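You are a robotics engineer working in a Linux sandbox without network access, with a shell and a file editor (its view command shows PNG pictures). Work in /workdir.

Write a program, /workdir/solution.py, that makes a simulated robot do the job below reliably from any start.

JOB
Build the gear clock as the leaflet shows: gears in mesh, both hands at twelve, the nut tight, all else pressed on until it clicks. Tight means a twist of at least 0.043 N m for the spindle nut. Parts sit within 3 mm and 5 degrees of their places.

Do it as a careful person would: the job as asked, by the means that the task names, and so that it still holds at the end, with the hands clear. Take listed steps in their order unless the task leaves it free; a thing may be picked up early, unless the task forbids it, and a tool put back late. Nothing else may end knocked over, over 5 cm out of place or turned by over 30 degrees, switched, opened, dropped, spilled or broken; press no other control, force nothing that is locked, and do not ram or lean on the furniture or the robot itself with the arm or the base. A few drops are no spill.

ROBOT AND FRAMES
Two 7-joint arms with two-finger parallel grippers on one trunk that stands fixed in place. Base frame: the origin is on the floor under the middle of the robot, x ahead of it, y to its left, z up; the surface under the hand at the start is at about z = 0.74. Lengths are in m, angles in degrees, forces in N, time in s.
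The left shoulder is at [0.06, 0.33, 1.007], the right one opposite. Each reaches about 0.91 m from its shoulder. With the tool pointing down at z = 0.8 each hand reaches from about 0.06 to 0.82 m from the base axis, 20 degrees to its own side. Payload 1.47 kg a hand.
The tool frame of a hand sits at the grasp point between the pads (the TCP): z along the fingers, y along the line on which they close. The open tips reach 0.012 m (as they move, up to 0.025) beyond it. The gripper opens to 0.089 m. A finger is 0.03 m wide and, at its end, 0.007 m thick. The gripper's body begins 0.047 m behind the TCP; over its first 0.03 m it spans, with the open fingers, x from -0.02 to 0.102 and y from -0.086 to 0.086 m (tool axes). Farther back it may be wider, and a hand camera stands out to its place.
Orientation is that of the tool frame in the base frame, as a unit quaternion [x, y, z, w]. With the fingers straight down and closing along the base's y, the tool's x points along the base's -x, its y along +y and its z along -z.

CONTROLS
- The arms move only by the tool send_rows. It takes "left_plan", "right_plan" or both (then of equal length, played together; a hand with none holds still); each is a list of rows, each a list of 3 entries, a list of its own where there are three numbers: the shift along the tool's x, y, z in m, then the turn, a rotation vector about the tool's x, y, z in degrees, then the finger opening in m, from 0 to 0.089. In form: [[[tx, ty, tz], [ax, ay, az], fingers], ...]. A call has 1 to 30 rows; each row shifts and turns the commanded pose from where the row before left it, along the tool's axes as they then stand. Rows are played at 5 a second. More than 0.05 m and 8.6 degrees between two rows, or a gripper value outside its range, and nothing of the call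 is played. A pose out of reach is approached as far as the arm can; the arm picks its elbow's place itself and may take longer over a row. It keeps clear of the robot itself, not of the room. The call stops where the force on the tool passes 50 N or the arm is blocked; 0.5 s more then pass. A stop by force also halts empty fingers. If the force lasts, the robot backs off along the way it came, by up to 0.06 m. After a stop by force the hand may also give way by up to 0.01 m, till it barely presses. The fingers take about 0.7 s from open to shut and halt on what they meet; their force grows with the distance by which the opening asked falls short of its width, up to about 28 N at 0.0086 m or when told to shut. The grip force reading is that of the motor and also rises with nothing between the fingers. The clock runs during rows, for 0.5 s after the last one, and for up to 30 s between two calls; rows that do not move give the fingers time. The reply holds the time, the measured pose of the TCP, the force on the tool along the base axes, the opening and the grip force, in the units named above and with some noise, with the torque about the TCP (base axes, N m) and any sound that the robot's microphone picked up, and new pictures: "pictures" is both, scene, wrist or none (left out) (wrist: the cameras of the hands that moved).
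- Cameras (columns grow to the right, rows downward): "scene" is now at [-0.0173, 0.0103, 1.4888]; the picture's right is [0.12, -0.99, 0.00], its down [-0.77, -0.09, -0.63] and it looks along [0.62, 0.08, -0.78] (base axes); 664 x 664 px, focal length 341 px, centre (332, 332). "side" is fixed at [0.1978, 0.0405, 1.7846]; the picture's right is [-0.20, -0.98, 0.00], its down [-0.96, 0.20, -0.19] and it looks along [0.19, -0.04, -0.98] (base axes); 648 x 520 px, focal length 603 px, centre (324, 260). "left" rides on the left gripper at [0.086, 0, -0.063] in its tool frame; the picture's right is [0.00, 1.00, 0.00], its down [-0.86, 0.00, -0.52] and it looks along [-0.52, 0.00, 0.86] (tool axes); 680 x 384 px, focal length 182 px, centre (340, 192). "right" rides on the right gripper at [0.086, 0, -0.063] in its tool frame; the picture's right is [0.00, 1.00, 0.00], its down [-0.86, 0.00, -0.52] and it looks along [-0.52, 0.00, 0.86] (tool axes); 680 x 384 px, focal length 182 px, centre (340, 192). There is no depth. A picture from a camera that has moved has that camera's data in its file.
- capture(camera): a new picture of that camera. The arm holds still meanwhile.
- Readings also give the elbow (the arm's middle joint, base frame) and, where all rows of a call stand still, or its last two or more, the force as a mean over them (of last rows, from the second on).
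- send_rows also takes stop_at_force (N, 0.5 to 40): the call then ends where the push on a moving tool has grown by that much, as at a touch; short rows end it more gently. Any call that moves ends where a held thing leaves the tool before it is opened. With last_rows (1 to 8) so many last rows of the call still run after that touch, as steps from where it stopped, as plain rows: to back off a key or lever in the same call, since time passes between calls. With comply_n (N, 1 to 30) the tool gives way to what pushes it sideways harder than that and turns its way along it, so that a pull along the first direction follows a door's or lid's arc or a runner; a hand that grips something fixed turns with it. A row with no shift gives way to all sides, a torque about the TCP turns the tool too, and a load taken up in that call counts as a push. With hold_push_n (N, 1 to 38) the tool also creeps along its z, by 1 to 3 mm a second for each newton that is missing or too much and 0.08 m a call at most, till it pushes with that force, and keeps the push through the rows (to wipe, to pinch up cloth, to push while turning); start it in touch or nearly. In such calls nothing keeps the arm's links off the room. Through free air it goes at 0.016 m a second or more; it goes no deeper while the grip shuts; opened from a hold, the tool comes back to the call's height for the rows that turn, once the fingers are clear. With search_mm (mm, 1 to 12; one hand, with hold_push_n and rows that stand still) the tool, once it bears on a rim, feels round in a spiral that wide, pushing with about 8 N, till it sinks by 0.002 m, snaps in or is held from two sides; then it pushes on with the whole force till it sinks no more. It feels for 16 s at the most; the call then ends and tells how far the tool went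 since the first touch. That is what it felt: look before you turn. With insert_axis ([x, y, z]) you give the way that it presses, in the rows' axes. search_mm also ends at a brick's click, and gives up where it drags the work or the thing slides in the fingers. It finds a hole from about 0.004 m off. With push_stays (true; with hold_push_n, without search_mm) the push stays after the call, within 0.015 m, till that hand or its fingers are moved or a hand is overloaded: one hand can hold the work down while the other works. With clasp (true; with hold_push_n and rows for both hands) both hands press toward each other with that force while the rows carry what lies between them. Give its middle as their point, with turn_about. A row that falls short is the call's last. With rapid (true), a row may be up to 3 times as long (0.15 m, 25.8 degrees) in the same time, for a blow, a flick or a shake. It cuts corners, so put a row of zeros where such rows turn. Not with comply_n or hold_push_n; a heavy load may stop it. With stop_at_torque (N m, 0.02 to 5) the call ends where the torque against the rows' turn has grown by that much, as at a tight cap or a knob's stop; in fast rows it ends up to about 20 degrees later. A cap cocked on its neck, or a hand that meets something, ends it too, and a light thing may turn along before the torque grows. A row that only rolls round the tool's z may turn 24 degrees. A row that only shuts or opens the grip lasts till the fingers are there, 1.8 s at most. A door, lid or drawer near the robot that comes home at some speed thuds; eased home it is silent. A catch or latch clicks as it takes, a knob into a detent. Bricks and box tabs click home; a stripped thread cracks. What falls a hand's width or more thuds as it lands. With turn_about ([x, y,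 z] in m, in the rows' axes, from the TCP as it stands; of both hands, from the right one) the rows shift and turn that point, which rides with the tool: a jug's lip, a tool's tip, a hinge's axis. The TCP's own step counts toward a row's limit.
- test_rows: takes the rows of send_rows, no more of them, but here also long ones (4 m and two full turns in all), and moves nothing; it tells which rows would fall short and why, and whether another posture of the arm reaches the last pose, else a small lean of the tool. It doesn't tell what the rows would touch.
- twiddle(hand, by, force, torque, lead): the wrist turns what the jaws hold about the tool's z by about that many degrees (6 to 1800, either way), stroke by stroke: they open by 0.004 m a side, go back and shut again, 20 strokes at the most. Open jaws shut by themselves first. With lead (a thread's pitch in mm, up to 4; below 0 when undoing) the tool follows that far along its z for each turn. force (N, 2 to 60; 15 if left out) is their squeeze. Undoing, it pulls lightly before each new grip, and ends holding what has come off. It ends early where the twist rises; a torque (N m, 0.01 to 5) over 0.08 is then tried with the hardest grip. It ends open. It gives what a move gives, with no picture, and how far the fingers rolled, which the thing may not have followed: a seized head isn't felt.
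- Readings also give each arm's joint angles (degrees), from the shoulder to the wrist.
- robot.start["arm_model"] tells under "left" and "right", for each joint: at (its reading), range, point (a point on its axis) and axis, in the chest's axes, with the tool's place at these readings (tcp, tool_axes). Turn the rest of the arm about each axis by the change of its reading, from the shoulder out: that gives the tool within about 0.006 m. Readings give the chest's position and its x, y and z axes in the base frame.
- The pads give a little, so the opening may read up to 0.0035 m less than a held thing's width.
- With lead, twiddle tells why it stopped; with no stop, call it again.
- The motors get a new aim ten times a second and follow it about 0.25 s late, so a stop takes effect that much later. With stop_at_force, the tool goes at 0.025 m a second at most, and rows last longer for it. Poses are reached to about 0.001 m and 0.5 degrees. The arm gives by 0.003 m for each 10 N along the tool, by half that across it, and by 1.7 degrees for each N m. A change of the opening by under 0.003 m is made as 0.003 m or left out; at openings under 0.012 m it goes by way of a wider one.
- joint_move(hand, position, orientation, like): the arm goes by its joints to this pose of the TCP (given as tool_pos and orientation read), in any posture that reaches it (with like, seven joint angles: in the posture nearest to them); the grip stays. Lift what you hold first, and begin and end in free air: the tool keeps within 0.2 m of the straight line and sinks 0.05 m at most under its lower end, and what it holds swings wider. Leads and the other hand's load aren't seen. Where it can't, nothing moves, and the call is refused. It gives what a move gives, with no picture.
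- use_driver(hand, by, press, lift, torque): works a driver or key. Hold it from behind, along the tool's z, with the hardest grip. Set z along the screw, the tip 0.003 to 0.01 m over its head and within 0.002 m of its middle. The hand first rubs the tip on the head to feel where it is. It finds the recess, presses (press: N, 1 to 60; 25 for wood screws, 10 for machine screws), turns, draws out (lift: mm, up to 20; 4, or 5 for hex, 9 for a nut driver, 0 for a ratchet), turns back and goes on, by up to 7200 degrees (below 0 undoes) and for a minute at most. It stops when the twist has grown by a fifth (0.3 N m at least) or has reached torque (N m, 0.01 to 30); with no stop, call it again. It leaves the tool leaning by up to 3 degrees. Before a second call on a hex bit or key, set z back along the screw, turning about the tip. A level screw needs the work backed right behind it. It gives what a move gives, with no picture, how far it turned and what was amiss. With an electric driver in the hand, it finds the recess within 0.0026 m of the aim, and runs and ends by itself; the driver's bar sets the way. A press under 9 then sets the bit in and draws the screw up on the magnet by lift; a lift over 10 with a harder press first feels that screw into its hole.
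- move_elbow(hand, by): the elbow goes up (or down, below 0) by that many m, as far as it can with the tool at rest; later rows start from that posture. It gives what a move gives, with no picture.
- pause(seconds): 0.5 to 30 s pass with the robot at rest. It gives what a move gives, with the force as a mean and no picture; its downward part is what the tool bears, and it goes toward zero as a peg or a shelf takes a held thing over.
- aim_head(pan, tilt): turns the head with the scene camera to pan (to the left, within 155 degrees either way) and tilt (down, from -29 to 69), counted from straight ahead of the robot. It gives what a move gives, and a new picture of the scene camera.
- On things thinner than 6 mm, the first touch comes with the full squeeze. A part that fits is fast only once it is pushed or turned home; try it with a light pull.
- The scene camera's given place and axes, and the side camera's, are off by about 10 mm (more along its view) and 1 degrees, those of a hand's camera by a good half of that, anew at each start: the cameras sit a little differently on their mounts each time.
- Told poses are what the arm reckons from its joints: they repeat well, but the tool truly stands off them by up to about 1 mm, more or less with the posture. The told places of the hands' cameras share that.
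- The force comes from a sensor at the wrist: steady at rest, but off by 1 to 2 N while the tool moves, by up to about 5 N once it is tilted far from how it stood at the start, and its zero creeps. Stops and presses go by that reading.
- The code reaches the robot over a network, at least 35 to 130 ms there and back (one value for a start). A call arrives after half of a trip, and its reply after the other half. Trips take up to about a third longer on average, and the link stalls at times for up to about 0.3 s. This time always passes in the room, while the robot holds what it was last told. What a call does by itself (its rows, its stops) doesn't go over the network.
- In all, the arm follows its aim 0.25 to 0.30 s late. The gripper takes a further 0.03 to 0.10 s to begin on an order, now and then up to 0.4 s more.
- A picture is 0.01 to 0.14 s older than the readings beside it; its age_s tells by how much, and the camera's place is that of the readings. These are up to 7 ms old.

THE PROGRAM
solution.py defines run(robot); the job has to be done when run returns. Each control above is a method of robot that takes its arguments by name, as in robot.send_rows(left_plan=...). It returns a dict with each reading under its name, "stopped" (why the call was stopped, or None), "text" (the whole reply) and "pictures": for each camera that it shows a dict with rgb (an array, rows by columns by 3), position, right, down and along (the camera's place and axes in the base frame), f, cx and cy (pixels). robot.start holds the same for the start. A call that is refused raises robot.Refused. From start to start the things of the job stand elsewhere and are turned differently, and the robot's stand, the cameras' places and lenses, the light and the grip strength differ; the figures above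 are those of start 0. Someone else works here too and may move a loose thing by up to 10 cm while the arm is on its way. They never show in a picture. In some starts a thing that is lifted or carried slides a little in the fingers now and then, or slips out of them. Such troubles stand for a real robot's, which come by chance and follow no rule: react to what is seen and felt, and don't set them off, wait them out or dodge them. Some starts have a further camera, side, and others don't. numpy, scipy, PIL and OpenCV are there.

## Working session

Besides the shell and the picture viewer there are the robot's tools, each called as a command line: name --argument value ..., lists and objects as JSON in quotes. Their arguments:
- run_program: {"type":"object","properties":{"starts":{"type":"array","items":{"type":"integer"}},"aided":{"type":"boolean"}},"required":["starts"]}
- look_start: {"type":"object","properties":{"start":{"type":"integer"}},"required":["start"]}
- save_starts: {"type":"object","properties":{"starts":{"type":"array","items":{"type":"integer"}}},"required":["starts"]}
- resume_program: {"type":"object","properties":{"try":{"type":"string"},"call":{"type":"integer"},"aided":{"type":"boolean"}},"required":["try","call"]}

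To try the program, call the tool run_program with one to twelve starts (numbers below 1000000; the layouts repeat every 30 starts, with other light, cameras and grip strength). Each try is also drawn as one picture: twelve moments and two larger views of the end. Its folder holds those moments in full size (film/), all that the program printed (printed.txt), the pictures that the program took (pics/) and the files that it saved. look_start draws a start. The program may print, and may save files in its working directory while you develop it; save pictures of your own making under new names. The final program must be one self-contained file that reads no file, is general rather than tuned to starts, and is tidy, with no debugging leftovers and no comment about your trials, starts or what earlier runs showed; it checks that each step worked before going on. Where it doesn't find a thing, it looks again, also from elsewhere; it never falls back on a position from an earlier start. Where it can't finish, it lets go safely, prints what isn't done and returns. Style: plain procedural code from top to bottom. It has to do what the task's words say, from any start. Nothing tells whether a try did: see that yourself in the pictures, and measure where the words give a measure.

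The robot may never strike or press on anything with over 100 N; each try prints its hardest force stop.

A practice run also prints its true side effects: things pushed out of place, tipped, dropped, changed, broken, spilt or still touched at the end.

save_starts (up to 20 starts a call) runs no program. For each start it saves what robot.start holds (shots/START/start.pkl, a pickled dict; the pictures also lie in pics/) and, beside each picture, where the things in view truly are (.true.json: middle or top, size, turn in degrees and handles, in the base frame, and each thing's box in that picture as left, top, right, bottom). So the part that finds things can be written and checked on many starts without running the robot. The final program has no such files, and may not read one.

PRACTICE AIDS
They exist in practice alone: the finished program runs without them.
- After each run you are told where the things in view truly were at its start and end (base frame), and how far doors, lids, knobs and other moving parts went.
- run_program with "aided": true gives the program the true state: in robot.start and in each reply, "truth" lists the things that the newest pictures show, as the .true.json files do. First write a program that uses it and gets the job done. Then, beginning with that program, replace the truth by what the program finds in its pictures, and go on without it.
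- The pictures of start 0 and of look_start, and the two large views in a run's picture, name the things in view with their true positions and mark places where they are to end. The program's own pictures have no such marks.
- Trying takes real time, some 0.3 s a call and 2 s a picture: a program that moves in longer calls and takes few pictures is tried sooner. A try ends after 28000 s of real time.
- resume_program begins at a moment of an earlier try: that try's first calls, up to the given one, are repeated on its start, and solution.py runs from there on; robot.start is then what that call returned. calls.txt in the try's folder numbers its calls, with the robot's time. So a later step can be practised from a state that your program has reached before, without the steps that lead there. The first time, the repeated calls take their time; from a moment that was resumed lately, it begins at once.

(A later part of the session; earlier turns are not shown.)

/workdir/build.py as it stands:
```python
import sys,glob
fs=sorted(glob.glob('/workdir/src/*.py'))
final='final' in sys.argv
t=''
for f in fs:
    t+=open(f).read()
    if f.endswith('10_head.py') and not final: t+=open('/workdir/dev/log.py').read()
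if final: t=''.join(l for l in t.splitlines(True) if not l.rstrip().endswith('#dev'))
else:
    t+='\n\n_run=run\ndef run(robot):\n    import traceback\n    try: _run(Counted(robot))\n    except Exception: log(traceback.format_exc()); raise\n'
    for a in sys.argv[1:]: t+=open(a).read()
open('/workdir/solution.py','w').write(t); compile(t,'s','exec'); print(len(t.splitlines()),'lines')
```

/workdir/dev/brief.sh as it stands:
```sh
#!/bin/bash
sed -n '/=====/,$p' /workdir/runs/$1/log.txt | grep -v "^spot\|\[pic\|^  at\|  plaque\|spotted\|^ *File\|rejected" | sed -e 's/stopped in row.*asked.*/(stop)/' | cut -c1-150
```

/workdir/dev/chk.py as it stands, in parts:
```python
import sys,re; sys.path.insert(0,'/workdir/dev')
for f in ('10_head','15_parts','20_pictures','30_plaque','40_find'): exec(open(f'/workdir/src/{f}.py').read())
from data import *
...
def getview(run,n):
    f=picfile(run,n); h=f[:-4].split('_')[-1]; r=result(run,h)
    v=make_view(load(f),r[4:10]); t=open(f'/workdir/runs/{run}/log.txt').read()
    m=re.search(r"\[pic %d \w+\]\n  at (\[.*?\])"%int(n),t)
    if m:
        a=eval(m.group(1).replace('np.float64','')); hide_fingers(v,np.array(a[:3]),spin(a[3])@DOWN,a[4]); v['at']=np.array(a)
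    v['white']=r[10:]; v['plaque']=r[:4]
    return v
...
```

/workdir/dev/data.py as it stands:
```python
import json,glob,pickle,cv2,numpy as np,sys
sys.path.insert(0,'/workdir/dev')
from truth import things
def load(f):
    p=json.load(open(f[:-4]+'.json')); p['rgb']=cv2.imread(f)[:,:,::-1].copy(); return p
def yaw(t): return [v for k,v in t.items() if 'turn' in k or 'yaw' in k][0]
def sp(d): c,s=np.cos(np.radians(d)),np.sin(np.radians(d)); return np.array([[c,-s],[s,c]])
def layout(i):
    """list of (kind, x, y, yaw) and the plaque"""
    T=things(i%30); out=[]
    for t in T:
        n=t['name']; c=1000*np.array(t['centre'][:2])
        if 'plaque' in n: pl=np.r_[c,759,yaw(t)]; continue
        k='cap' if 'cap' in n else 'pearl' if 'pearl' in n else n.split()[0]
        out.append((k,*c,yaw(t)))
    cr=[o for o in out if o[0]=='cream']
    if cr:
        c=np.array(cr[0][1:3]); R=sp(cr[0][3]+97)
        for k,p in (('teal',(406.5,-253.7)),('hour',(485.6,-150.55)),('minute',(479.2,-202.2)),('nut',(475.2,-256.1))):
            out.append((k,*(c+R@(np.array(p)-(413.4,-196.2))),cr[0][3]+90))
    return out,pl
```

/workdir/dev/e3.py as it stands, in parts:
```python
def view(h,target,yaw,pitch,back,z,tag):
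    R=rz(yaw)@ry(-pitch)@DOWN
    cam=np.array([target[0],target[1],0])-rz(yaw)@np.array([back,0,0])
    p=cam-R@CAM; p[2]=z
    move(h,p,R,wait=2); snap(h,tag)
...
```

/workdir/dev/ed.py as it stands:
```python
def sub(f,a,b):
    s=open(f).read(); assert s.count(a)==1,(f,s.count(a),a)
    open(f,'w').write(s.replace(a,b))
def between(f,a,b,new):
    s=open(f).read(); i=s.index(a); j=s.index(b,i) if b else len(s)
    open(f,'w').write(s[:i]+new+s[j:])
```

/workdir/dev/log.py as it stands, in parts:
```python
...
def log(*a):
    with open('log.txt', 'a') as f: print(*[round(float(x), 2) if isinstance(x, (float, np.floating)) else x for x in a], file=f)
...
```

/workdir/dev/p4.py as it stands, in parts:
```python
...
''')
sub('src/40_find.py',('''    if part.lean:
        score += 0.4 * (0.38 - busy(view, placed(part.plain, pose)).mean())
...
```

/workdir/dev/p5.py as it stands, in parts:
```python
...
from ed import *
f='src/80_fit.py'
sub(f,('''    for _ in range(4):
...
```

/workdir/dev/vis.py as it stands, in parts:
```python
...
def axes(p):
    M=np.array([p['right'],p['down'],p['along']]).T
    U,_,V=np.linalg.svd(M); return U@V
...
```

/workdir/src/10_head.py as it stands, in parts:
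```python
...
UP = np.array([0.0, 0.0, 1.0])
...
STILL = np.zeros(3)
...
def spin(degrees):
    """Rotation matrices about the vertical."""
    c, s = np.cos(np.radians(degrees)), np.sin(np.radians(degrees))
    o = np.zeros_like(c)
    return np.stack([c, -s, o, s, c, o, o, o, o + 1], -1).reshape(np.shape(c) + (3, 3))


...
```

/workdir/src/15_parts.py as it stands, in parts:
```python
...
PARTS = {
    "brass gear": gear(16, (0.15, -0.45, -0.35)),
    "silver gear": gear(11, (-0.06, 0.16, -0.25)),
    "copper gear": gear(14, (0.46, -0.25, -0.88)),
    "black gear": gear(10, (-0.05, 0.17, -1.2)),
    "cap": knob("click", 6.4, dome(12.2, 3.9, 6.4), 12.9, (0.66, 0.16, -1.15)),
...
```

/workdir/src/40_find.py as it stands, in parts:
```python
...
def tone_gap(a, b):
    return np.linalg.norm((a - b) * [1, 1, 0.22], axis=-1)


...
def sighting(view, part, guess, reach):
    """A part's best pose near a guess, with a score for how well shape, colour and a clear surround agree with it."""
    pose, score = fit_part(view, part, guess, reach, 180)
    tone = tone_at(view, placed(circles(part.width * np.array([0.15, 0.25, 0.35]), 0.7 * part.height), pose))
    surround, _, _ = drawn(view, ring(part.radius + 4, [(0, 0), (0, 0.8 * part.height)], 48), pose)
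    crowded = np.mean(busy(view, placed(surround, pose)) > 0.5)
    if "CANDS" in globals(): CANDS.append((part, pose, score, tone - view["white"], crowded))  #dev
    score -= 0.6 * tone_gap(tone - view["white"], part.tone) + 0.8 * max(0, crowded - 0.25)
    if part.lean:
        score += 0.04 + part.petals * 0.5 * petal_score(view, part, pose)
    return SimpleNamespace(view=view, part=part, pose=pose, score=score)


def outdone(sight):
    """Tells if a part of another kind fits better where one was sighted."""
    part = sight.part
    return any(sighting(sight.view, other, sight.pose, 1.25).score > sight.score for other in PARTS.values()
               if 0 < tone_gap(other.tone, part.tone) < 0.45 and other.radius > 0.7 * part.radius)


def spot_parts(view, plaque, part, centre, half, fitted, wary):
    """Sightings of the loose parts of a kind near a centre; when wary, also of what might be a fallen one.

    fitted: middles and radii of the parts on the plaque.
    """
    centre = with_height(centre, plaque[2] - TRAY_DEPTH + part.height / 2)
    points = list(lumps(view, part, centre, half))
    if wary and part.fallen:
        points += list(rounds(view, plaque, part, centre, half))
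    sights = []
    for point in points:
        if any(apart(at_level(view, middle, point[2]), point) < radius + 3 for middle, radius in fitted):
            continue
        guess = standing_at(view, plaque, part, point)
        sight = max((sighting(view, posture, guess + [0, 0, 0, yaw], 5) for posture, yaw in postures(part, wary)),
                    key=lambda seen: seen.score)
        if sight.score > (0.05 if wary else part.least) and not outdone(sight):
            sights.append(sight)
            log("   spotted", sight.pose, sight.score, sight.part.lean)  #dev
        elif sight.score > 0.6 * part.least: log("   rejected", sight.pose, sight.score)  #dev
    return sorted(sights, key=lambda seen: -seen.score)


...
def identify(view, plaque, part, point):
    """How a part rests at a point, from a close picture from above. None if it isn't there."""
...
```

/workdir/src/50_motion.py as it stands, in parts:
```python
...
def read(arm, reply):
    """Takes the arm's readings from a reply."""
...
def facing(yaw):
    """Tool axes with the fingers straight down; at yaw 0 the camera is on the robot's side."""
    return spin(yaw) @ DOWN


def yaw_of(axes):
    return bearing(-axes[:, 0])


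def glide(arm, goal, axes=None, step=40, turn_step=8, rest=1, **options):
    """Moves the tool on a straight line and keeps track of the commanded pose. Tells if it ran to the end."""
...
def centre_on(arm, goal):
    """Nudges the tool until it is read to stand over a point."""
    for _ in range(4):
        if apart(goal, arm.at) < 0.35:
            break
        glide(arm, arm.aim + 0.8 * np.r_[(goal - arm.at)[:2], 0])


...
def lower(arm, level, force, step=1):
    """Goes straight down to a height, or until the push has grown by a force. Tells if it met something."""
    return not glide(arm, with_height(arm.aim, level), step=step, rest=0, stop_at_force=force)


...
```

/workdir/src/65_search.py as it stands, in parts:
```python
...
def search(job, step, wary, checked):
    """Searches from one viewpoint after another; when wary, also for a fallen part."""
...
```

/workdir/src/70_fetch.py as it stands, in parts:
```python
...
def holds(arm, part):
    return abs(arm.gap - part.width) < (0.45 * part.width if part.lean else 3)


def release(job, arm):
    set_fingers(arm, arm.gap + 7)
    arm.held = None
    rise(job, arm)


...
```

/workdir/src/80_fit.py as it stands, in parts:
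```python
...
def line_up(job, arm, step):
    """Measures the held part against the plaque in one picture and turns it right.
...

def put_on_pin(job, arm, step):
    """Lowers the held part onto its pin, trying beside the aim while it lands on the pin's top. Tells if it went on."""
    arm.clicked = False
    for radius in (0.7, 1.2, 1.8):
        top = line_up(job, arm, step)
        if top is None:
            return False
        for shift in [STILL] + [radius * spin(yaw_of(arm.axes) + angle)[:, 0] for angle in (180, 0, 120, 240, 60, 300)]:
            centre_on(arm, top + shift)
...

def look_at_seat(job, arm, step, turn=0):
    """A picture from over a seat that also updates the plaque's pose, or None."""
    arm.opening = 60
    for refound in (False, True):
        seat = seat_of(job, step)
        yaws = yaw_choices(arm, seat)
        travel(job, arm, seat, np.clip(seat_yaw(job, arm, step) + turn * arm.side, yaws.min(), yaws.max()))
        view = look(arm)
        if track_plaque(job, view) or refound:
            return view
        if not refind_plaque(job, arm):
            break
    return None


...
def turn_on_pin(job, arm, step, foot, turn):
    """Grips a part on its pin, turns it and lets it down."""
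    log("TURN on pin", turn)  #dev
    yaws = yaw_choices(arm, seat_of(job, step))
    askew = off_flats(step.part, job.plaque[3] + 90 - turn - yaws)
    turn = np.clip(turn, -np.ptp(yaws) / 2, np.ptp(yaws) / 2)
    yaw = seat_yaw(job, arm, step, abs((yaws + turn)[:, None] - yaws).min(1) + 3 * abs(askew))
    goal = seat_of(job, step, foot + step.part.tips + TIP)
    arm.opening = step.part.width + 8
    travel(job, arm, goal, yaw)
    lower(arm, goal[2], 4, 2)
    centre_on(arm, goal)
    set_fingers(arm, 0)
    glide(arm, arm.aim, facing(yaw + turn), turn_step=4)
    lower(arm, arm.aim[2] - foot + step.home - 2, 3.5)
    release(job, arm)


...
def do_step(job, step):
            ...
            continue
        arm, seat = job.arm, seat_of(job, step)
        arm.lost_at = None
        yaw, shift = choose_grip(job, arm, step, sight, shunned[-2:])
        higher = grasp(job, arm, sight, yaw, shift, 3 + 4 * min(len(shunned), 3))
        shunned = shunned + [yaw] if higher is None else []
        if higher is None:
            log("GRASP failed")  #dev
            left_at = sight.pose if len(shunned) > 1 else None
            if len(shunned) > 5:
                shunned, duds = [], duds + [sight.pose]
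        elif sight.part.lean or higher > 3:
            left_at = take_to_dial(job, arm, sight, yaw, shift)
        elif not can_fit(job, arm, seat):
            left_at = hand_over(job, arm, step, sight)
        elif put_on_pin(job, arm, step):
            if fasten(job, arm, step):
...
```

View /workdir/dev/a.png

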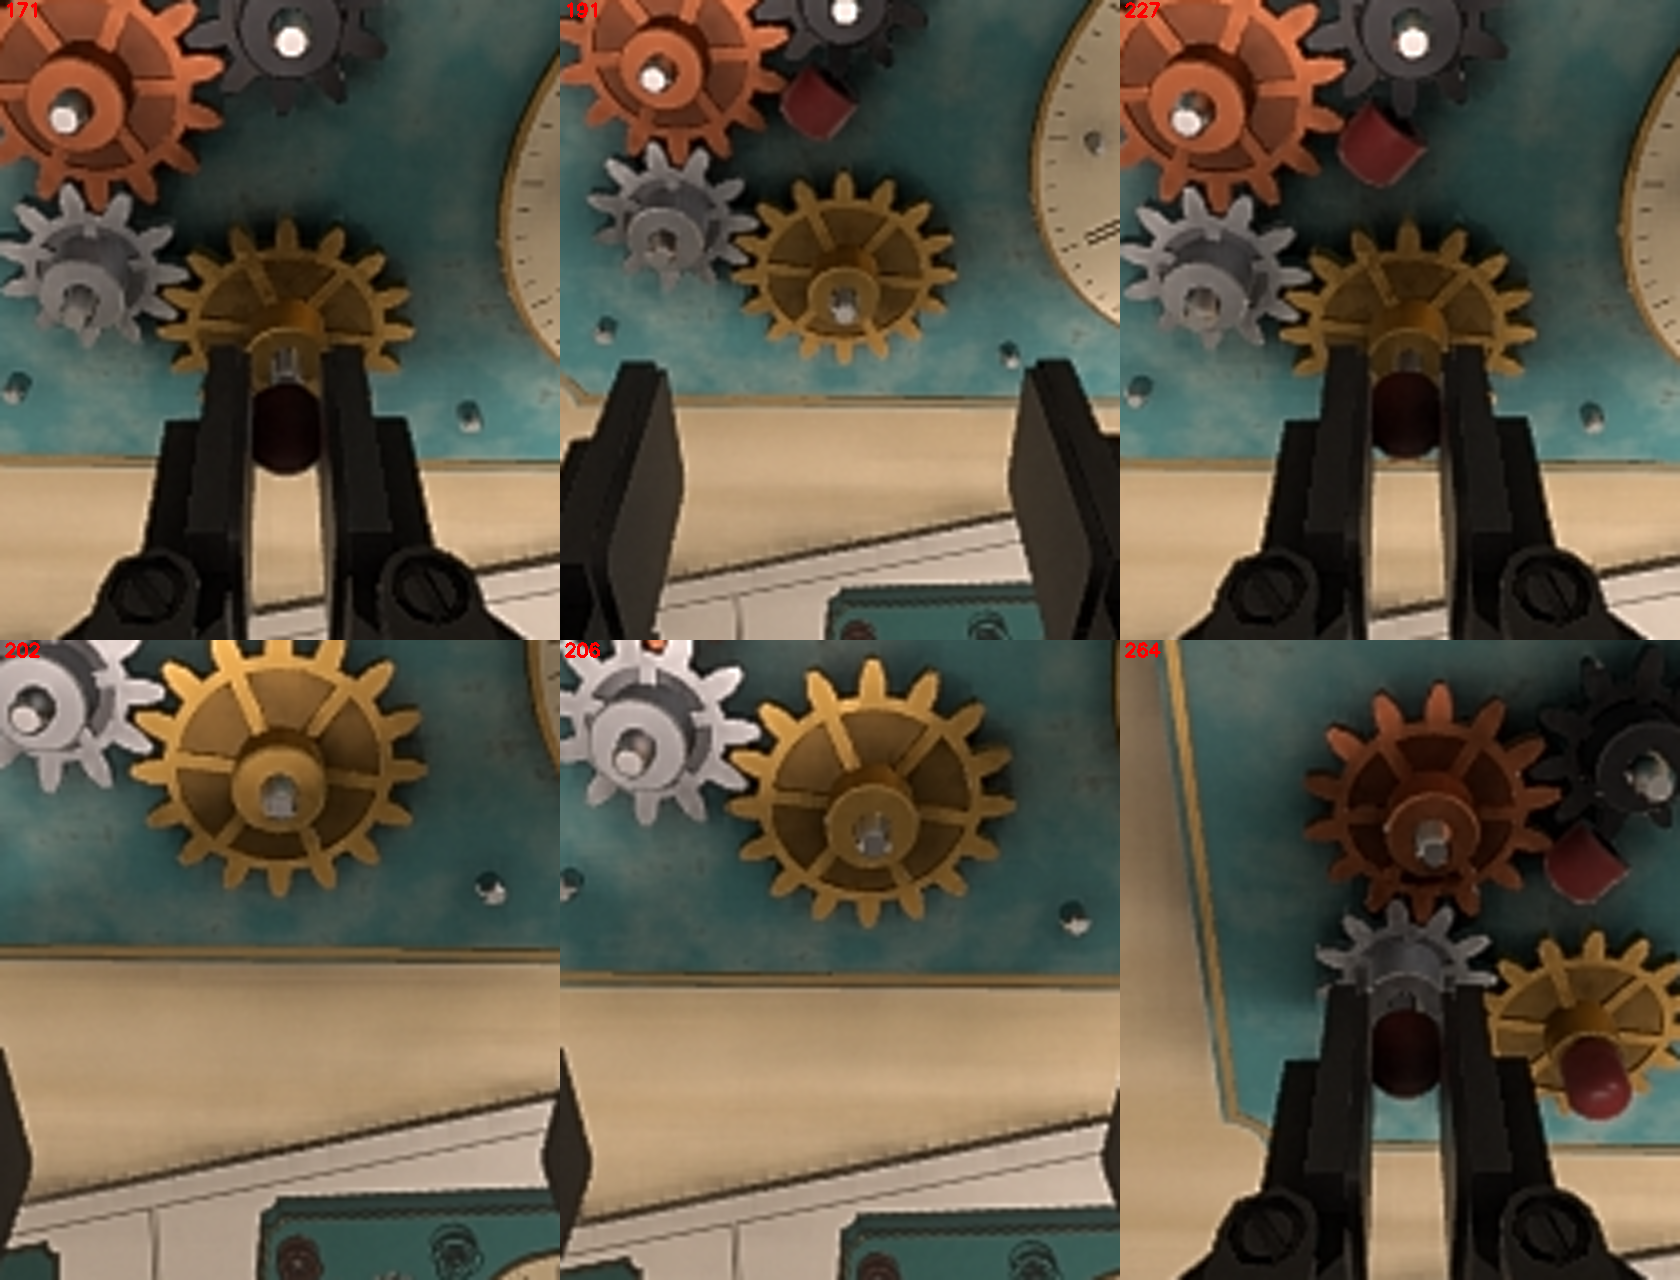

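```bash
cd /workdir && cat > dev/slides.py <<'EOF'
import sys,re,glob,numpy as np
allc=[]
for p in sys.argv[1:]:
  for d in sorted(glob.glob('runs/'+p+'*')):
    L=open(d+'/log.txt').read().splitlines(); step=''; first=True
    for i,l in enumerate(L):
        if l.startswith('====='): step=l[6:]
        if l.startswith('  grip'): first=True
        if l.startswith('  held') and first:
            first=False
            ch=[float(x) for x in re.search(r'change \[(.*?)\]',l).group(1).split()]; sc=l.split()[-1]
            s=[]
            for m in L[i+1:]:
                if m.startswith('  sunk'): s.append(m.split()[1])
                if m.startswith('  held'): s.append('|'+re.search(r'change \[(.*?)\]',m).group(1).split()[0]+'|')
                if m.startswith(('  touch','=====','PUT','LOST')): break
            if 'start15' in d and 'call 316' in step: continue
            allc.append(ch[0])
            if abs(ch[0])>1.6 or len(s)>3: print(d[5:],step,'dx',ch[0],'sc',sc,' '.join(s[:12]))
a=np.array(allc); print(len(a),np.percentile(a,[1,5,25,50,75,95,99]))
EOF
python3 dev/slides.py 021 024 028 032
```

```text
021_start0 minute hand call 506 dx -2.01 sc 0.39 8.85
021_start11 pearl call 361 dx 0.33 sc 0.48 1.64 1.44 0.84 4.14
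021_start3 silver gear call 72 dx -1.85 sc 0.42 19.41
021_start3 cap call 195 dx -1.99 sc 0.59 4.42
021_start3 pearl call 328 dx -5.41 sc 0.33 1.32 1.22 1.42 1.22 1.32 1.42 1.22 |-0.11| 0.86 1.36 5.96
021_start3 minute hand call 561 dx 1.39 sc 0.42 1.99 1.99 1.99 1.99 1.89 2.09 1.89 |-0.11| 2.16 2.16 2.16 2.06
021_start3 cream rose call 840 dx -1.74 sc 0.57 0.67 4.07
021_start8 pearl call 328 dx -0.22 sc 0.65 0.89 0.39 0.49 4.29
024_start11 pearl call 355 dx -7.57 sc 0.56 |0.56| 4.06
024_start13 pearl call 929 dx 0.41 sc 0.58 -4.47 |4.2| -0.07 -0.27 -0.37 0.03 0.03 -0.17 -0.37 |-0.43| -0.38 -0.38
024_start13 pearl call 929 dx 0.14 sc 0.56 -0.12 2.98 -0.82 3.78
024_start13 pearl call 1347 dx -2.72 sc 0.62 -2.54 |1.65| -2.11 |2.47| -1.07 -0.77 -0.57 -1.17 -1.17 -0.47 -0.97
024_start13 pearl call 1347 dx -2.57 sc 0.55 -1.53 |0.77| -3.29 |3.22| -0.93 2.27 -0.43 0.17 -0.93 -0.83 -0.93
024_start13 pearl call 1347 dx -3.48 sc 0.56 -4.0 |3.9| 5.31
024_start13 nut call 1911 dx -0.19 sc 0.57 1.29 1.39 -0.61 0.09 -0.61 -0.91 -0.81 |-0.79| 1.26 1.06 1.16 0.96
024_start24 pearl call 438 dx -0.17 sc 0.42 -0.35 -1.15 -1.15 0.15 -0.85 3.75
024_start24 pearl call 559 dx -0.59 sc 0.51 0.24 0.64 0.44 4.34
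024_start24 cream rose call 1041 dx -1.0 sc 0.33 -0.51 -0.61 -0.61 -0.61 -0.61 -0.61 -0.71 |0.19| 0.16 4.36
024_start3 silver gear call 70 dx -2.46 sc 0.44 19.06
024_start3 pearl call 408 dx -6.9 sc 0.45 |-0.42| 0.51 4.11
024_start3 pearl call 464 dx -3.04 sc 0.38 -0.27 -0.37 -0.17 -0.17 0.73 -0.27 -0.17 |1.72| 4.24
024_start3 cream rose call 790 dx -2.13 sc 0.49 3.24
024_start7 minute hand call 524 dx 2.2 sc 0.35 6.01
024_start7 cream rose call 809 dx -0.94 sc 0.54 0.37 0.67 -0.63 0.47 0.37 -0.43 -0.13 |-0.01| 0.34 4.24
024_start7 pink rose call 891 dx -0.19 sc 0.4 0.09 -0.01 1.69 1.09 0.19 4.79
024_start8 black gear call 135 dx -0.02 sc 0.42 -0.32 -0.42 0.78 19.38
028_start11 silver gear call 84 dx -0.52 sc 0.21 -0.33 -0.23 -0.53 19.47
028_start11 pearl call 488 dx -2.89 sc 0.34 -0.6 -0.6 -0.6 -0.5 -0.6 -0.6 -0.4 |0.78| -0.46 0.44 -0.66 0.84
028_start13 pearl call 485 dx 0.08 sc 0.58 0.03 -0.87 -0.87 0.63 3.83
028_start16 cap call 277 dx 1.94 sc 0.69 1.6 1.5 1.9 1.6 1.8 1.7 1.6 |0.15| 1.73 1.63 3.43
028_start16 pink rose call 976 dx 0.62 sc 0.38 0.45 0.25 1.25 0.35 0.25 4.55
028_start16 teal rose call 1082 dx 1.58 sc 0.39 0.64 1.74 0.84 1.04 4.44
028_start24 silver gear call 78 dx -0.51 sc 0.39 -0.79 -0.89 -0.59 18.71
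028_start24 copper gear call 124 dx 0.22 sc 0.51 -0.61 -0.01 1.29 19.19
028_start24 pearl call 336 dx -2.07 sc 0.39 -1.21 -1.41 -1.21 -0.41 -1.31 -1.31 -1.21 |0.74| 0.05 1.45 -0.55 2.25
028_start24 pearl call 458 dx -0.98 sc 0.37 -0.03 0.27 0.17 0.77 -0.33 0.57 -0.43 |0.33| -0.31 -0.41 -0.31 3.59
028_start24 minute hand call 728 dx -0.03 sc 0.37 0.08 -0.42 0.38 7.78
028_start24 cream rose call 1089 dx -0.94 sc 0.42 -0.61 -0.61 -0.51 0.39 -0.71 -0.51 -0.71 |-0.01| -0.02 0.88 -0.62 3.78
032_start11 pearl call 408 dx -0.77 sc 0.36 -0.03 -0.13 0.57 3.97
032_start11 pearl call 486 dx -1.85 sc 0.37 -0.02 0.58 -0.22 -0.12 0.08 0.18 -0.12 |0.94| 0.1 1.3 0.1 4.7
032_start15 cap call 156 dx 2.81 sc 0.84 2.84 2.74 3.04
032_start17 silver gear call 69 dx -1.64 sc 0.5 -1.29 -0.09 -1.79 |2.38| 16.49
032_start17 pearl call 459 dx -1.52 sc 0.42 -0.11 0.19 -1.61 |1.1| 4.49
032_start17 pearl call 515 dx -1.45 sc 0.37 -0.51 0.69 0.29 4.09
032_start17 teal rose call 996 dx 0.26 sc 0.42 0.0 0.0 0.1 4.1
032_start19 silver gear call 70 dx -0.67 sc 0.49 0.29 0.79 -0.01 18.99
032_start19 copper gear call 114 dx -0.22 sc 0.55 1.11 0.81 -0.29 19.21
032_start19 pearl call 322 dx 0.33 sc 0.4 2.72 1.32 -0.58 4.02
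032_start19 brown rose call 873 dx 0.11 sc 0.38 -0.14 -0.14 1.16 4.56
032_start2 pearl call 281 dx -2.14 sc 0.44 -0.48 -0.48 -0.58 0.62 -0.38 -0.18 -0.38 |0.64| 3.84
032_start2 pearl call 449 dx -1.66 sc 0.46 4.41
032_start2 nut call 576 dx -2.32 sc 0.52 2.0
032_start2 cream rose call 760 dx -1.43 sc 0.42 -0.48 -0.48 -0.68 4.22
032_start2 pink rose call 815 dx -2.09 sc 0.51 0.07 0.27 4.77
032_start5 brass gear call 43 dx 0.56 sc 0.64 1.52 1.32 0.92 19.42
032_start5 silver gear call 84 dx 0.39 sc 0.24 -0.1 -0.0 0.7 -0.1 -0.1 4.7
032_start5 cap call 311 dx -0.27 sc 0.32 -0.11 -0.01 -0.11 1.69 -0.41 -0.01 -0.11 |-0.04| 4.34
032_start5 cap call 382 dx -0.13 sc 0.31 1.23 -0.27 -0.37 4.63
032_start5 pink rose call 923 dx -0.68 sc 0.54 0.43 0.33 0.43 0.53 0.53 3.63
032_start6 pink rose call 792 dx -0.23 sc 0.49 0.23 0.23 0.33 0.13 0.13 0.13 0.23 |-0.37| 2.58 0.08 1.78 4.98
470 [-2.9365 -1.5255 -0.6475 -0.235   0.1975  0.812   1.2934]
```

```bash
cd /workdir && for r in 032_start6 032_start9 032_start11; do echo "### $r"; sed -n '/===== hour/,/===== nut/p' runs/$r/log.txt | grep -v "^spot\|\[pic\|spotted\|rejected\|survey" | sed -e 's/np.float64//' | awk '/^  at/{a=$5; gsub(/[(),]/,"",a); printf "  yaw %.1f;", a; next} /^  plaque/{printf " plq %s\n", $0 ~ /\]/ ? substr($0,10,32) : ""; next} {print}' | cut -c1-130; done; grep -h "blade" runs/032*/log.txt | awk '{print $2,$4,$6}' | tr '\n' ';'
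```

```text
### 032_start6
===== hour hand call 463
  yaw -31.3;  yaw -23.5;  felt -0.37 yaw -21.74 shift 0
  grip 15.7 [  0.23   0.6  -27.9   22.5 ] [ 522.54 -195.21  745.2 ]
  yaw -13.2; plq [490.23   5.47 758.32 279.43] 90
  held [ -0.12   0.26 -27.9   22.5 ] change [-0.34 -0.34 -0.   -0.  ] score 0.47
  sunk 24.22 foot 5.78 xy err [0.36 0.54]
  yaw 0.0; plq [490.24   5.57 758.22 279.41] 11
  touch: foot 5.68 gap 11.2 False
   !! snap None
  pressed [-1.5 -0.8 15.4] foot 4.08 True
  yaw 0.0; plq [490.33   5.47 758.11 279.4 ] 11
  blade hour hand 0.44 lacks -0.68
  yaw -35.2; plq [490.22   5.34 758.18 279.46] 10
  blade hour hand 0.65 lacks -0.21
===== minute hand call 505
  yaw -31.3;  yaw -29.7;  felt -0.38 yaw -22.82 shift 0
  grip 12.9 [ -0.03   0.6  -28.1   22.5 ] [ 522.46 -247.14  745.1 ]
  yaw -13.3; plq [490.09   5.47 758.29 279.43] 92
  held [  0.     0.09 -28.1   22.5 ] change [ 0.04 -0.51 -0.   -0.  ] score 0.38
  sunk 15.19 foot 14.81 xy err [0.33 0.33]
  yaw -0.2; plq [490.05   5.16 757.99 279.4 ] 11
  touch: foot 15.18 gap 9.5 False
   !! snap None
  pressed [-0.7 -0.9 14. ] foot 13.71 True
  yaw -0.2; plq [490.42   5.26 757.99 279.41] 11
  blade minute hand 0.52 lacks -4.22
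  yaw -34.8; plq [490.38   5.08 758.16 279.49] 10
  blade minute hand 0.53 lacks -3.58
  yaw -70.0; plq [490.25   5.25 758.07 279.37] 11
  blade minute hand 0.71 lacks -3.78
TURN on pin -3.78
  yaw -0.5; plq [490.38   5.36 758.03 279.39] 11
  touch: foot 14.14 gap 9.5 True
  yaw -0.0; plq [490.12   5.47 758.19 279.37] 11
  blade minute hand 0.51 lacks -4.21
  yaw -35.2; plq [490.41   5.35 758.34 279.45] 10
  blade minute hand 0.52 lacks -3.61
  yaw -70.4; plq [490.06   5.42 758.13 279.37] 11
  blade minute hand 0.7 lacks -3.82
TURN on pin -3.82
  yaw -0.5; plq [490.21   5.59 758.27 279.36] 11
  touch: foot 13.85 gap 9.2 True
  yaw 0.1; plq [490.24   5.53 758.18 279.36] 11
  blade minute hand 0.57 lacks -4.77
  yaw -35.2; plq [490.28   5.53 758.36 279.44] 10
  blade minute hand 0.53 lacks -3.7
  yaw -70.0; plq [490.44   5.42 758.1  279.33] 11
  blade minute hand 0.71 lacks -3.79
TURN on pin -3.79
   !! pop None
   !! snap None
  yaw -0.1; plq [490.03   5.37 758.05 279.38] 11
  touch: foot 14.17 gap 8.4 True
  yaw -0.1; plq [490.2    5.46 758.32 279.37] 11
  blade minute hand 0.56 lacks -0.59
  yaw -35.4; plq [490.12   5.57 758.2  279.45] 10
  blade minute hand 0.56 lacks 0.08
  yaw -70.3; plq [490.28   5.53 757.99 279.37] 11
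  blade minute hand 0.76 lacks -0.13
===== nut call 616
### 032_start9
===== hour hand call 472
  yaw -37.7;  yaw -28.8;  look again 0
  yaw -68.7;  felt -0.23 yaw -20.69 shift 0
  grip 15.6 [  0.09   0.6  -28.8   22.5 ] [ 518.68 -238.43  744.9 ]
  yaw -116.4; plq [468.98 -44.51 757.91 157.11] 91
  held [  0.75   0.27 -28.8   22.5 ] change [ 0.67 -0.33 -0.   -0.  ] score 0.32
  sunk 21.91 foot 8.09 xy err [0.01 0.51]
  pushed on: foot 5.49
  yaw -10.4; plq [468.21 -45.06 757.92 157.28] 10
  touch: foot 5.78 gap 11.2 False
   !! snap None
  pressed [-1.3 -1.1 15.2] foot 4.08 True
  yaw -10.4; plq [468.1  -44.81 757.85 157.27] 10
  blade hour hand 0.78 lacks -10.14
TURN on pin -10.14
   !! pop None
   !! snap None
  yaw -10.6; plq [468.   -44.92 757.8  157.22] 10
  touch: foot 4.6 gap 10.4 True
  yaw -10.7; plq [468.19 -45.05 757.93 157.23] 10
  blade hour hand 0.8 lacks -1.04
===== minute hand call 535
  yaw -37.8;  yaw -35.3;  felt -0.03 yaw -20.11 shift 0
  grip 12.7 [  0.07   0.6  -28.1   22.5 ] [ 520.17 -290.61  745.2 ]
  yaw -116.7; plq [468.95 -44.56 758.   157.07] 90
  held [  0.18   0.42 -28.1   22.5 ] change [ 0.11 -0.18 -0.    0.  ] score 0.31
  sunk 8.4 foot 21.6 xy err [-0.16  0.65]
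  pushed on: foot 14.9
  yaw -10.7; plq [468.09 -45.04 757.88 157.2 ] 10
  touch: foot 15.08 gap 9.6 False
   !! snap None
  pressed [-1.4 -1.2 15.3] foot 13.52 True
  yaw -10.7; plq [468.2  -45.13 757.67 157.21] 10
  blade minute hand 0.83 lacks -9.9
TURN on pin -9.9
   !! pop None
   !! snap None
  yaw -10.6; plq [468.15 -44.93 757.93 157.2 ] 10
  touch: foot 13.89 gap 9.2 True
  yaw -10.6; plq [468.33 -45.02 757.97 157.2 ] 10
  blade minute hand 0.7 lacks 0.23
===== nut call 595
### 032_start11
===== hour hand call 597
  yaw -26.1;  yaw -20.3;  felt -0.57 yaw -9.37 shift 0
  grip 15.5 [  0.46   0.6  -28.2   22.5 ] [ 588.75 -141.69  745.1 ]
  yaw -116.2; plq [567.3   65.21 758.37 159.75] 86
  held [  0.39   0.51 -28.2   22.5 ] change [-0.07 -0.09 -0.    0.  ] score 0.37
  sunk 24.77 foot 5.23 xy err [-0.11 -0.02]
  yaw -6.5; plq [566.65  64.81 758.34 159.86] 10
  touch: foot 5.66 gap 10.7 False
   !! snap None
  pressed [-1.9 -1.2 15.2] foot 4.16 True
  yaw -6.5; plq [566.9   64.94 758.58 159.88] 10
  blade hour hand 0.84 lacks -7.63
TURN on pin -7.63
   !! pop None
   !! snap None
  yaw -6.3; plq [566.73  64.9  758.51 159.82] 10
  touch: foot 3.99 gap 10.5 True
  yaw -6.3; plq [566.93  64.71 758.57 159.84] 10
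  blade hour hand 0.82 lacks -0.79
===== minute hand call 658
  yaw -26.3;  yaw 40.7;  yaw 18.2;  yaw 7.5;  yaw 27.1;  yaw -11.8;  yaw -25.5;  felt -0.67 yaw -8.7 shift 0
  grip 12.7 [ -0.09   0.6  -28.5   22.5 ] [ 601.17 -192.4   745.2 ]
  yaw -116.2; plq [567.36  64.87 758.3  159.7 ] 90
  held [ -1.08   0.73 -28.5   22.5 ] change [-0.98  0.13 -0.    0.  ] score 0.39
  sunk 15.2 foot 14.8 xy err [0.18 0.2 ]
  yaw -6.8; plq [566.73  64.88 758.48 159.82] 10
  touch: foot 14.99 gap 8.8 False
   !! snap None
  pressed [-1.3 -0.7 14.9] foot 13.59 True
  yaw -6.3; plq [566.83  64.99 758.6  159.82] 10
  blade minute hand 0.87 lacks -7.13
TURN on pin -7.13
   !! pop None
   !! snap None
  yaw -6.8; plq [566.91  64.99 758.59 159.86] 10
  touch: foot 13.41 gap 10.0 True
  yaw -6.3; plq [566.67  64.76 758.65 159.87] 10
  blade minute hand 0.8 lacks -0.65
===== nut call 730
hour 0.84 -7.63;hour 0.82 -0.79;minute 0.87 -7.13;minute 0.8 -0.65;hour 0.5 -1.06;hour 0.5 -1.66;hour 0.66 2.54;minute 0.54 -0.96;minute 0.43 0.12;minute 0.42 0.26;hour 0.54 2.06;hour 0.64 2.73;hour 0.53 0.53;hour 0.69 0.92;minute 0.5 0.96;minute 0.57 1.51;minute 0.81 1.4;hour 0.23 19.05;hour 0.59 1.19;minute 0.17 -117.22;minute 0.65 1.67;hour 0.85 0.35;minute 0.72 -1.6;hour 0.64 0.01;minute 0.73 -1.62;hour 0.38 0.09;hour 0.61 0.62;minute 0.49 0.41;minute 0.54 0.86;minute 0.7 1.23;hour 0.18 -81.97;hour 0.52 0.34;hour 0.58 0.91;minute 0.23 -96.11;minute 0.55 1.17;minute 0.7 1.22;hour 0.51 -0.25;hour 0.64 0.38;minute 0.46 -88.13;minute 0.59 -0.01;hour 0.11 -19.02;hour 0.42 -0.84;hour 0.67 0.8;minute 0.5 -89.37;minute 0.6 0.26;hour 0.44 -1.72;hour 0.6 -0.25;minute 0.44 -0.96;minute 0.51 -0.07;minute 0.57 0.85;hour 0.15 -96.62;hour 0.36 3.52;hour 0.53 0.56;minute 0.28 -0.58;minute 0.41 -0.1;minute 0.61 0.71;hour 0.43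 0.51;hour 0.64 1.07;minute 0.42 0.82;minute 0.58 1.54;hour 0.29 97.06;hour 0.47 0.63;hour 0.63 1.43;minute 0.27 117.82;minute 0.6 1.57;hour 0.44 -0.68;hour 0.65 -0.21;minute 0.52 -4.22;minute 0.53 -3.58;minute 0.71 -3.78;minute 0.51 -4.21;minute 0.52 -3.61;minute 0.7 -3.82;minute 0.57 -4.77;minute 0.53 -3.7;minute 0.71 -3.79;minute 0.56 -0.59;minute 0.56 0.08;minute 0.76 -0.13;hour 0.23 -84.93;hour 0.53 -0.08;hour 0.62 0.08;minute 0.22 -95.38;minute 0.53 0.35;minute 0.75 0.05;hour 0.78 -10.14;hour 0.8 -1.04;minute 0.83 -9.9;minute 0.7 0.23;hour 0.58 -1.05;minute 0.68 0.11;
```

```bash
cd /workdir && sed -n '/===== cap call 205/,/===== pearl/p' runs/032_start17/log.txt | grep -v "^spot\|^  at\|  plaque\|^ *File\|rejected" | sed -e 's/stopped in row.*asked.*/(stop)/' | cut -c1-130 | head -120; for r in 032_start6 032_start9; do grep -B7 -A6 -m1 "GRASP failed" runs/$r/log.txt | grep -v "^  at" | cut -c1-120; done
```

```text
===== cap call 205
  survey (0, 270) left 
  [pic 208 left]
   spotted [495.15 326.78 744.93   0.  ] 0.73 0
   spotted [541.21 326.89 744.93   0.  ] 0.77 0
   spotted [449.18 326.82 744.93   0.  ] 0.72 0
  [pic 210 left]
   spotted [494.95 326.95 744.93   0.  ] 0.65 0
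   spotted [541.04 326.97 744.93   0.  ] 0.66 0
   spotted [449.12 326.97 744.93   0.  ] 0.6 0
  felt 0.27 yaw 39.64 shift 0
  grip 0.0 [  0.5    0.6  -27.4  -39.52] [540.9  326.86 745.2 ]
GRASP failed
  survey (0, 270) left 
  [pic 219 left]
   spotted [627.51 309.42 744.93   0.  ] 0.81 0
   spotted [495.25 326.95 744.93   0.  ] 0.75 0
   spotted [449.23 326.93 744.93   0.  ] 0.74 0
  [pic 221 left]
   spotted [627.3  309.81 744.93   0.  ] 0.64 0
  felt 5.07 yaw 118.96 shift 0
  grip 12.8 [   0.49    0.6   -31.87 -118.82] [627.3  309.81 744.93]
PUT DOWN [499.87  58.13 759.93] 118.96
  [pic 236 right]
   identify [501.43  57.14 753.93  -0.  ] 0.4 0 [1.69 1.04 1.23 1.38]
  felt 0.37 yaw -5.75 shift 0
  grip 12.8 [ -0.01   0.6  -27.8    5.62] [501.39  57.13 760.3 ]
  [pic 247 right]
  held [ -0.19   0.09 -27.8    5.62] change [-0.18 -0.51 -0.   -0.  ] score 0.52
  sunk 4.34 foot 15.96 xy err [0.51 0.79]
  [pic 253 right]
  touch: foot 15.95 gap 0.0 False
   !! snap None
  pressed [-1.6 -0.5  8.5] foot 14.65 True
===== cap call 262
  survey (0, 270) left 
  [pic 266 left]
   spotted [495.02 326.8  745.3    0.  ] 0.76 0
   spotted [449.13 326.63 745.3    0.  ] 0.7 0
  [pic 268 left]
   spotted [494.55 326.76 745.3    0.  ] 0.67 0
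   spotted [448.68 326.74 745.3    0.  ] 0.67 0
  felt -0.1 yaw 39.57 shift 0
  grip 12.8 [  0.39   0.6  -27.6  -39.77] [494.6 326.8 745.2]
   !! None stopped in row 4 (left hand): the held thing left the tool; the commanded pose is now the measured one
   go short left [ 513.62 -105.96  833.  ] [496.5 270.1 833.3] [ -0.23   0.12 -34.35] [12.0, 6.5, -4.1, 133.4, 0.5, 40.2, -137.9]
LOST 0.0 [496.5 270.1 833.3]
  [pic 281 left]
   spotted [448.88 326.75 745.3    0.  ] 0.64 0
   spotted [433.69 275.73 745.3    0.  ] 0.51 0
   spotted [448.88 326.75 745.3    0.  ] 0.65 0
   spotted [433.69 275.73 745.3    0.  ] 0.51 0
  [pic 285 left]
   identify [448.77 327.25 745.3    0.  ] 0.66 0 [2.09 1.55 1.71 1.71]
  felt -0.4 yaw 48.59 shift 0
  grip 12.8 [ -0.5    0.6  -27.8  -48.67] [448.8  327.28 744.9 ]
  [pic 296 left]
  held [ -0.42   0.31 -27.8  -48.67] change [ 0.08 -0.29 -0.    0.  ] score 0.65
  sunk 4.56 foot 15.74 xy err [0.51 0.07]
  [pic 303 left]
  touch: foot 16.58 gap 0.0 False
   !! snap None
  pressed [0. 0. 0.] foot 16.68 True
===== cap call 309
  survey (0, 270) left WARY
  [pic 312 left]
   spotted [434.96 274.75 744.68   0.  ] 0.56 72
   spotted [434.96 274.78 744.68   0.  ] 0.56 72
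  [pic 315 left]
   identify [434.66 274.38 749.68   0.  ] 0.6 72 [1.75 2.17 1.46 1.43]
  felt 5.52 yaw 30.56 shift 10.5
GRASP failed
  survey (0, 270) left WARY
  [pic 322 left]
   spotted [435.02 274.86 744.68   0.  ] 0.59 72
   spotted [435.02 274.86 744.68   0.  ] 0.59 72
  [pic 325 left]
   identify [434.46 274.12 749.68   0.  ] 0.6 72 [1.82 2.24 1.5  1.48]
  felt 0.22 yaw 101.51 shift 10.5
  grip 12.8 [  11.12    0.6   -27.8  -101.45] [434.44 274.11 744.9 ]
TIP OVER [499.77  58.22 759.68] 92.42 [0.66 0.27 0.43] [ 0.21 -0.08 -0.23] [-28.8, 32.3, 37.7, 127.8, 78.7, 53.7, -150.6] [ 243.  
   down at [ 1.03 16.98 24.92] 12.8
  [pic 342 left]
   identify [500.01  61.37 759.68  93.44] 0.5 62 [1.47 0.84 1.7  1.7 ]
  felt 0.52 yaw 89.6 shift 10.5
  grip 12.8 [ 10.35   0.6  -27.9    3.85] [499.95  61.35 760.2 ]
TIP OVER [499.77  58.22 759.68] 92.42 [0.82 0.35 0.2 ] [ 0.07 -0.31 -0.17] [-27.3, 27.2, 40.7, 129.0, 74.8, 44.8, -142.3] [ 225.9 
   down at [ 0.03 13.18 28.12] 12.8
  [pic 359 left]
   identify [499.97  63.59 753.68  -0.  ] 0.65 0 [2.05 1.46 1.64 1.64]
  felt 0.62 yaw 15.8 shift 0
  grip 12.8 [ -0.72   0.6  -27.6  -15.52] [499.89  63.55 760.3 ]
   !! None stopped in row 7 (left hand): the held thing left the tool; the commanded pose is now the measured one
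   go short left [501.04 -71.64 832.38] [501.8 -50.6 832.7] [ 0.11 -0.   -2.73] [14.1, 34.3, 31.7, 98.3, -21.5, 53.6, -123.3]
LOST 0.0 [501.8 -50.6 832.7]
  [pic 373 left]
   spotted [500.8  -16.41 759.68 242.8 ] 0.47 62
   spotted [500.84 -16.39 759.68 241.7 ] 0.47 62
  [pic 377 left]
   identify [501.14 -16.2  753.68  -0.  ] 0.41 0 [1.72 1.27 1.51 1.43]
  felt 0.32 yaw 0.88 shift 0
  grip 12.8 [  0.01   0.6  -28.1   -1.03] [501.1 -16.2 760. ]
  [pic 388 left]
  held [  0.23   0.13 -28.1   -1.03] change [ 0.22 -0.47  0.   -0.  ] score 0.51
  sunk 4.72 foot 15.58 xy err [0.49 0.62]
  [pic 398 left]
  touch: foot 16.54 gap 0.0 False
   !! snap None
  pressed [-0.6  1.   8. ] foot 15.44 True
===== pearl call 408
   spotted [415.04 307.95 745.19 -12.87] 0.7 0
  [pic 75 left]
   spotted [415.52 307.64 745.19 -12.89] 0.5 0
  felt -3.89 yaw 44.4 shift 0
  grip 0.0 [  0.06   0.6  -32.   -57.2 ] [417.24 309.05 741.3 ]
GRASP failed
  survey (0, 270) left 
  [pic 84 left]
   spotted [408.36 256.16 745.19 -14.18] 0.77 0
  [pic 86 left]
   spotted [421.88 338.84 745.54   0.  ] 0.73 0
  [pic 249 left]
   spotted [421.74 338.75 745.54   0.  ] 0.68 0
  felt -0.44 yaw 58.39 shift 0
  grip 0.0 [ -0.58   0.6  -27.9  -58.41] [421.95 338.92 745.1 ]
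GRASP failed
  survey (0, 270) left 
  [pic 258 left]
   spotted [435.31 285.4  745.54   0.  ] 0.7 0
  [pic 260 left]
```

```bash
cd /workdir && cat > /tmp/e2.py <<'EOF'
import sys; sys.path.insert(0,'/workdir/dev')
from ed import *
import os; os.chdir('/workdir/src')
between('80_fit.py','def put_on_pin(','def look_at_seat(','''def gauge_slide(arm, top):
    """Rests the rim of a part that has slid in the fingers on its pin, to learn how far it has slid along them."""
    centre_on(arm, top + 2.8 * arm.axes[:, 1])
    lower(arm, top[2] - 8, 3.5)
    arm.held += (top[2] - arm.at[2]) * np.array([-1, 0, 1, 0])
    log("  GAUGE", top[2] - arm.at[2])  #dev
    glide(arm, arm.aim + 4 * UP, step=2)


def put_on_pin(job, arm, step):
    """Lowers the held part onto its pin, trying beside the aim while it lands on the pin's top. Tells if it went on."""
    arm.clicked = False
    for radius in (0.7, 1.0, 1.4, 1.8):
        along, depths = arm.held[0], []
        top = line_up(job, arm, step)
        if top is not None and abs(arm.held[0] - along) > 1.5:
            gauge_slide(arm, top)
            top = line_up(job, arm, step)
        if top is None:
            return False
        for shift in [STILL] + [radius * spin(yaw_of(arm.axes) + angle)[:, 0] for angle in (180, 0, 120, 240, 60, 300)]:
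            centre_on(arm, top + shift)
            bottom, zero = top[2] - step.pin + step.home - 2, arm.force[2]
            lower(arm, bottom, 3.5)
            sunk = top[2] - arm.at[2]
            log("  sunk", sunk, "foot", step.pin - sunk, "xy err", (spin(-yaw_of(arm.axes)) @ (arm.at - top))[:2])  #dev
            if not holds(arm, step.part):
                return False
            on_pin = sunk > (1.2 if step.part.fit == "screw" else 3)
            if not on_pin:
                glide(arm, arm.aim + 4 * UP, step=2, rest=3)
                on_pin = zero - arm.force[2] > 2.2
                log("  pull", zero - arm.force[2])  #dev
            elif step.part.fit != "screw" and step.pin - sunk > step.home + 2.5:
                lower(arm, bottom, 7)
                log("  pushed on: foot", step.pin - top[2] + arm.at[2])  #dev
            if on_pin:
                release(job, arm)
                return True
            depths.append(sunk)
            if min(depths) < -1.5 or min(depths) > 1.2 and len(depths) > 2:
                arm.held += min(depths) * np.array([-1, 0, 1, 0])
                break
    return False


''')
sub('80_fit.py','''    glide(arm, arm.aim, facing(yaw + turn), turn_step=4)
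''','''    if step.part.fit == "click":
        glide(arm, arm.aim, facing(yaw + turn + 7 * np.sign(turn)), turn_step=4)
    glide(arm, arm.aim, facing(yaw + turn), turn_step=4)
''')
sub('80_fit.py','"""Grips a part on its pin, turns it and lets it down."""','"""Grips a part on its pin, turns it and lets it down. A hand goes beyond its aim first, which frees its catch."""')
sub('80_fit.py','left_at = sight.pose if len(shunned) > 1 else None','left_at = sight.pose if len(shunned) > 1 or step.name in job.upset else None')
sub('40_find.py','pose=pose, score=score)','pose=pose, score=score, tone=tone - view["white"])')
between('40_find.py','def outdone(','def spot_parts(','''def outdone(sight):
    """Tells if a part of another kind fits better where one was sighted."""
    part, gap = sight.part, tone_gap(sight.tone, sight.part.tone)
    rivals = [other for other in PARTS.values() if other.radius > 0.7 * part.radius and tone_gap(other.tone, part.tone) > 0
              and (tone_gap(other.tone, part.tone) < 0.45 or tone_gap(other.tone, sight.tone) < gap)]
    return any(sighting(sight.view, other, sight.pose, 1.25).score > sight.score for other in rivals)


''')
EOF
python3 /tmp/e2.py && python3 build.py && cat dev/chk.py | head -40
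```

```text
1597 lines
import sys,re; sys.path.insert(0,'/workdir/dev')
for f in ('10_head','15_parts','20_pictures','30_plaque','40_find'): exec(open(f'/workdir/src/{f}.py').read())
from data import *
from pics import picfile
np.set_printoptions(suppress=True, linewidth=220, precision=2)
def log(*a): print(*a)
def result(run,h):
    l=[l for l in open(f'/workdir/runs/{run}/log.txt') if l.startswith('RESULT '+h)][-1]
    return np.array(eval(l[l.index('['):]))
def getview(run,n):
    f=picfile(run,n); h=f[:-4].split('_')[-1]; r=result(run,h)
    v=make_view(load(f),r[4:10]); t=open(f'/workdir/runs/{run}/log.txt').read()
    m=re.search(r"\[pic %d \w+\]\n  at (\[.*?\])"%int(n),t)
    if m:
        a=eval(m.group(1).replace('np.float64','')); hide_fingers(v,np.array(a[:3]),spin(a[3])@DOWN,a[4]); v['at']=np.array(a)
    v['white']=r[10:]; v['plaque']=r[:4]
    return v
def overlay(v,items,box=(200,90,480,290),sc=2.3,mask=True):
    x0,y0,x1,y1=box
    im=np.clip(v['rgb'],0,255)[:,:,::-1].copy()
    if mask: im[v['shown']<.5]+=[0,40,0]
    im=cv2.resize(np.clip(im[y0:y1,x0:x1],0,255).astype('u1'),None,fx=sc,fy=sc,interpolation=cv2.INTER_CUBIC)
    for o,p in items:
        for q in drawn(v,o,np.array(p,float))[1]: cv2.circle(im,tuple(((q-[x0,y0]+.5)*sc).astype(int).tolist()),1,(0,0,255),-1)
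    return im
def sheet(ims,cols):
    while len(ims)%cols: ims.append(ims[0]*0)
    cv2.imwrite('/workdir/dev/a.png',np.vstack([np.hstack(ims[i:i+cols]) for i in range(0,len(ims),cols)]))
```

```bash
cd /workdir/dev && cat > t50.py <<'EOF'
from chk import *
v=getview('032_start15',325)
print(identify(v,v['plaque'],PARTS['cap'],np.array([351.7,-292.4,744.8])))
v=getview('032_start15',322)
print(len(spot_parts(v,v['plaque'],PARTS['cap'],v['at'][:3],150,[],True)))
v=getview('032_start15',206)
s=identify(v,v['plaque'],PARTS['cap'],np.array([486.45,-82.87,757.7])); print(s.pose,s.tone)
EOF
python3 t50.py; cd .. && python3 dev/res.py 032_start15 156
```

```text
   identify none [ 351.62 -292.74  739.1     0.  ] 0.4076570271792533
None
   rejected [ 351.8  -292.34  745.1     0.  ] 0.22283132817216894
0
   identify [487.22 -82.88 751.9  141.49] 0.508468302233331 62 [1.38 0.87 1.48 1.66]
[487.22 -82.88 757.9  141.49] [ 0.89  0.15 -1.65]
1613 lines
step 4 left [491.52, -34.46, 757.61, 268.93]
```

resume_program --try "032_start15" --call 156

```text
start 15: the program ran to its end; ended at 1433 s after 772 calls; force stops 0; side effects: none; picture: runs/033_start15/film.png
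truly, at the start (base frame, m): clock plaque middle [0.492, -0.035, 0.764], turned -91.0 degrees; brass gear middle [0.363, 0.176, 0.752], turned 19.0 degrees; silver gear middle [0.365, 0.256, 0.752], turned -16.0 degrees; copper gear middle [0.447, 0.254, 0.752], turned 5.0 degrees; black gear middle [0.445, 0.172, 0.752], turned -23.0 degrees; red axle cap middle [0.352, 0.327, 0.752], turned -93.0 degrees; red axle cap middle [0.398, 0.324, 0.752], turned -93.0 degrees; red axle cap middle [0.444, 0.322, 0.752], turned -93.0 degrees; red axle cap middle [0.49, 0.32, 0.752], turned -93.0 degrees; hour pearl middle [0.355, -0.24, 0.753], turned -94.0 degrees; hour pearl middle [0.352, -0.292, 0.753], turned -94.0 degrees; hour pearl middle [0.348, -0.344, 0.753], turned -94.0 degrees; hour pearl middle [0.345, -0.396, 0.753], turned -94.0 degrees; cream rose stud middle [0.405, -0.297, 0.756], turned -94.0 degrees; pink rose stud middle [0.397, -0.413, 0.756], turned -94.0 degrees; brown rose stud middle [0.409, -0.239, 0.756], turned -94.0 degrees
truly, at the end (base frame, m): clock plaque middle [0.49, -0.037, 0.764], turned -90.0 degrees; brass gear middle [0.528, -0.079, 0.766], turned 23.0 degrees; silver gear middle [0.514, -0.118, 0.766], turned -42.0 degrees; copper gear middle [0.476, -0.114, 0.766], turned -27.0 degrees; black gear middle [0.463, -0.08, 0.766], turned -39.0 degrees; red axle cap middle [0.464, -0.08, 0.78], turned -150.0 degrees; red axle cap middle [0.514, -0.118, 0.779], turned -121.0 degrees; red axle cap middle [0.476, -0.115, 0.78], turned -127.0 degrees; red axle cap middle [0.528, -0.079, 0.779], turned -116.0 degrees; hour pearl middle [0.494, 0.068, 0.768], turned -70.0 degrees; hour pearl middle [0.541, 0.021, 0.768], turned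 -55.0 degrees; hour pearl middle [0.494, -0.026, 0.768], turned -51.0 degrees; hour pearl middle [0.447, 0.021, 0.768], turned -36.0 degrees; cream rose stud middle [0.554, -0.036, 0.768], turned -64.0 degrees; pink rose stud middle [0.547, -0.14, 0.768], turned 24.0 degrees; brown rose stud middle [0.434, -0.139, 0.768], turned -78.0 degrees
```

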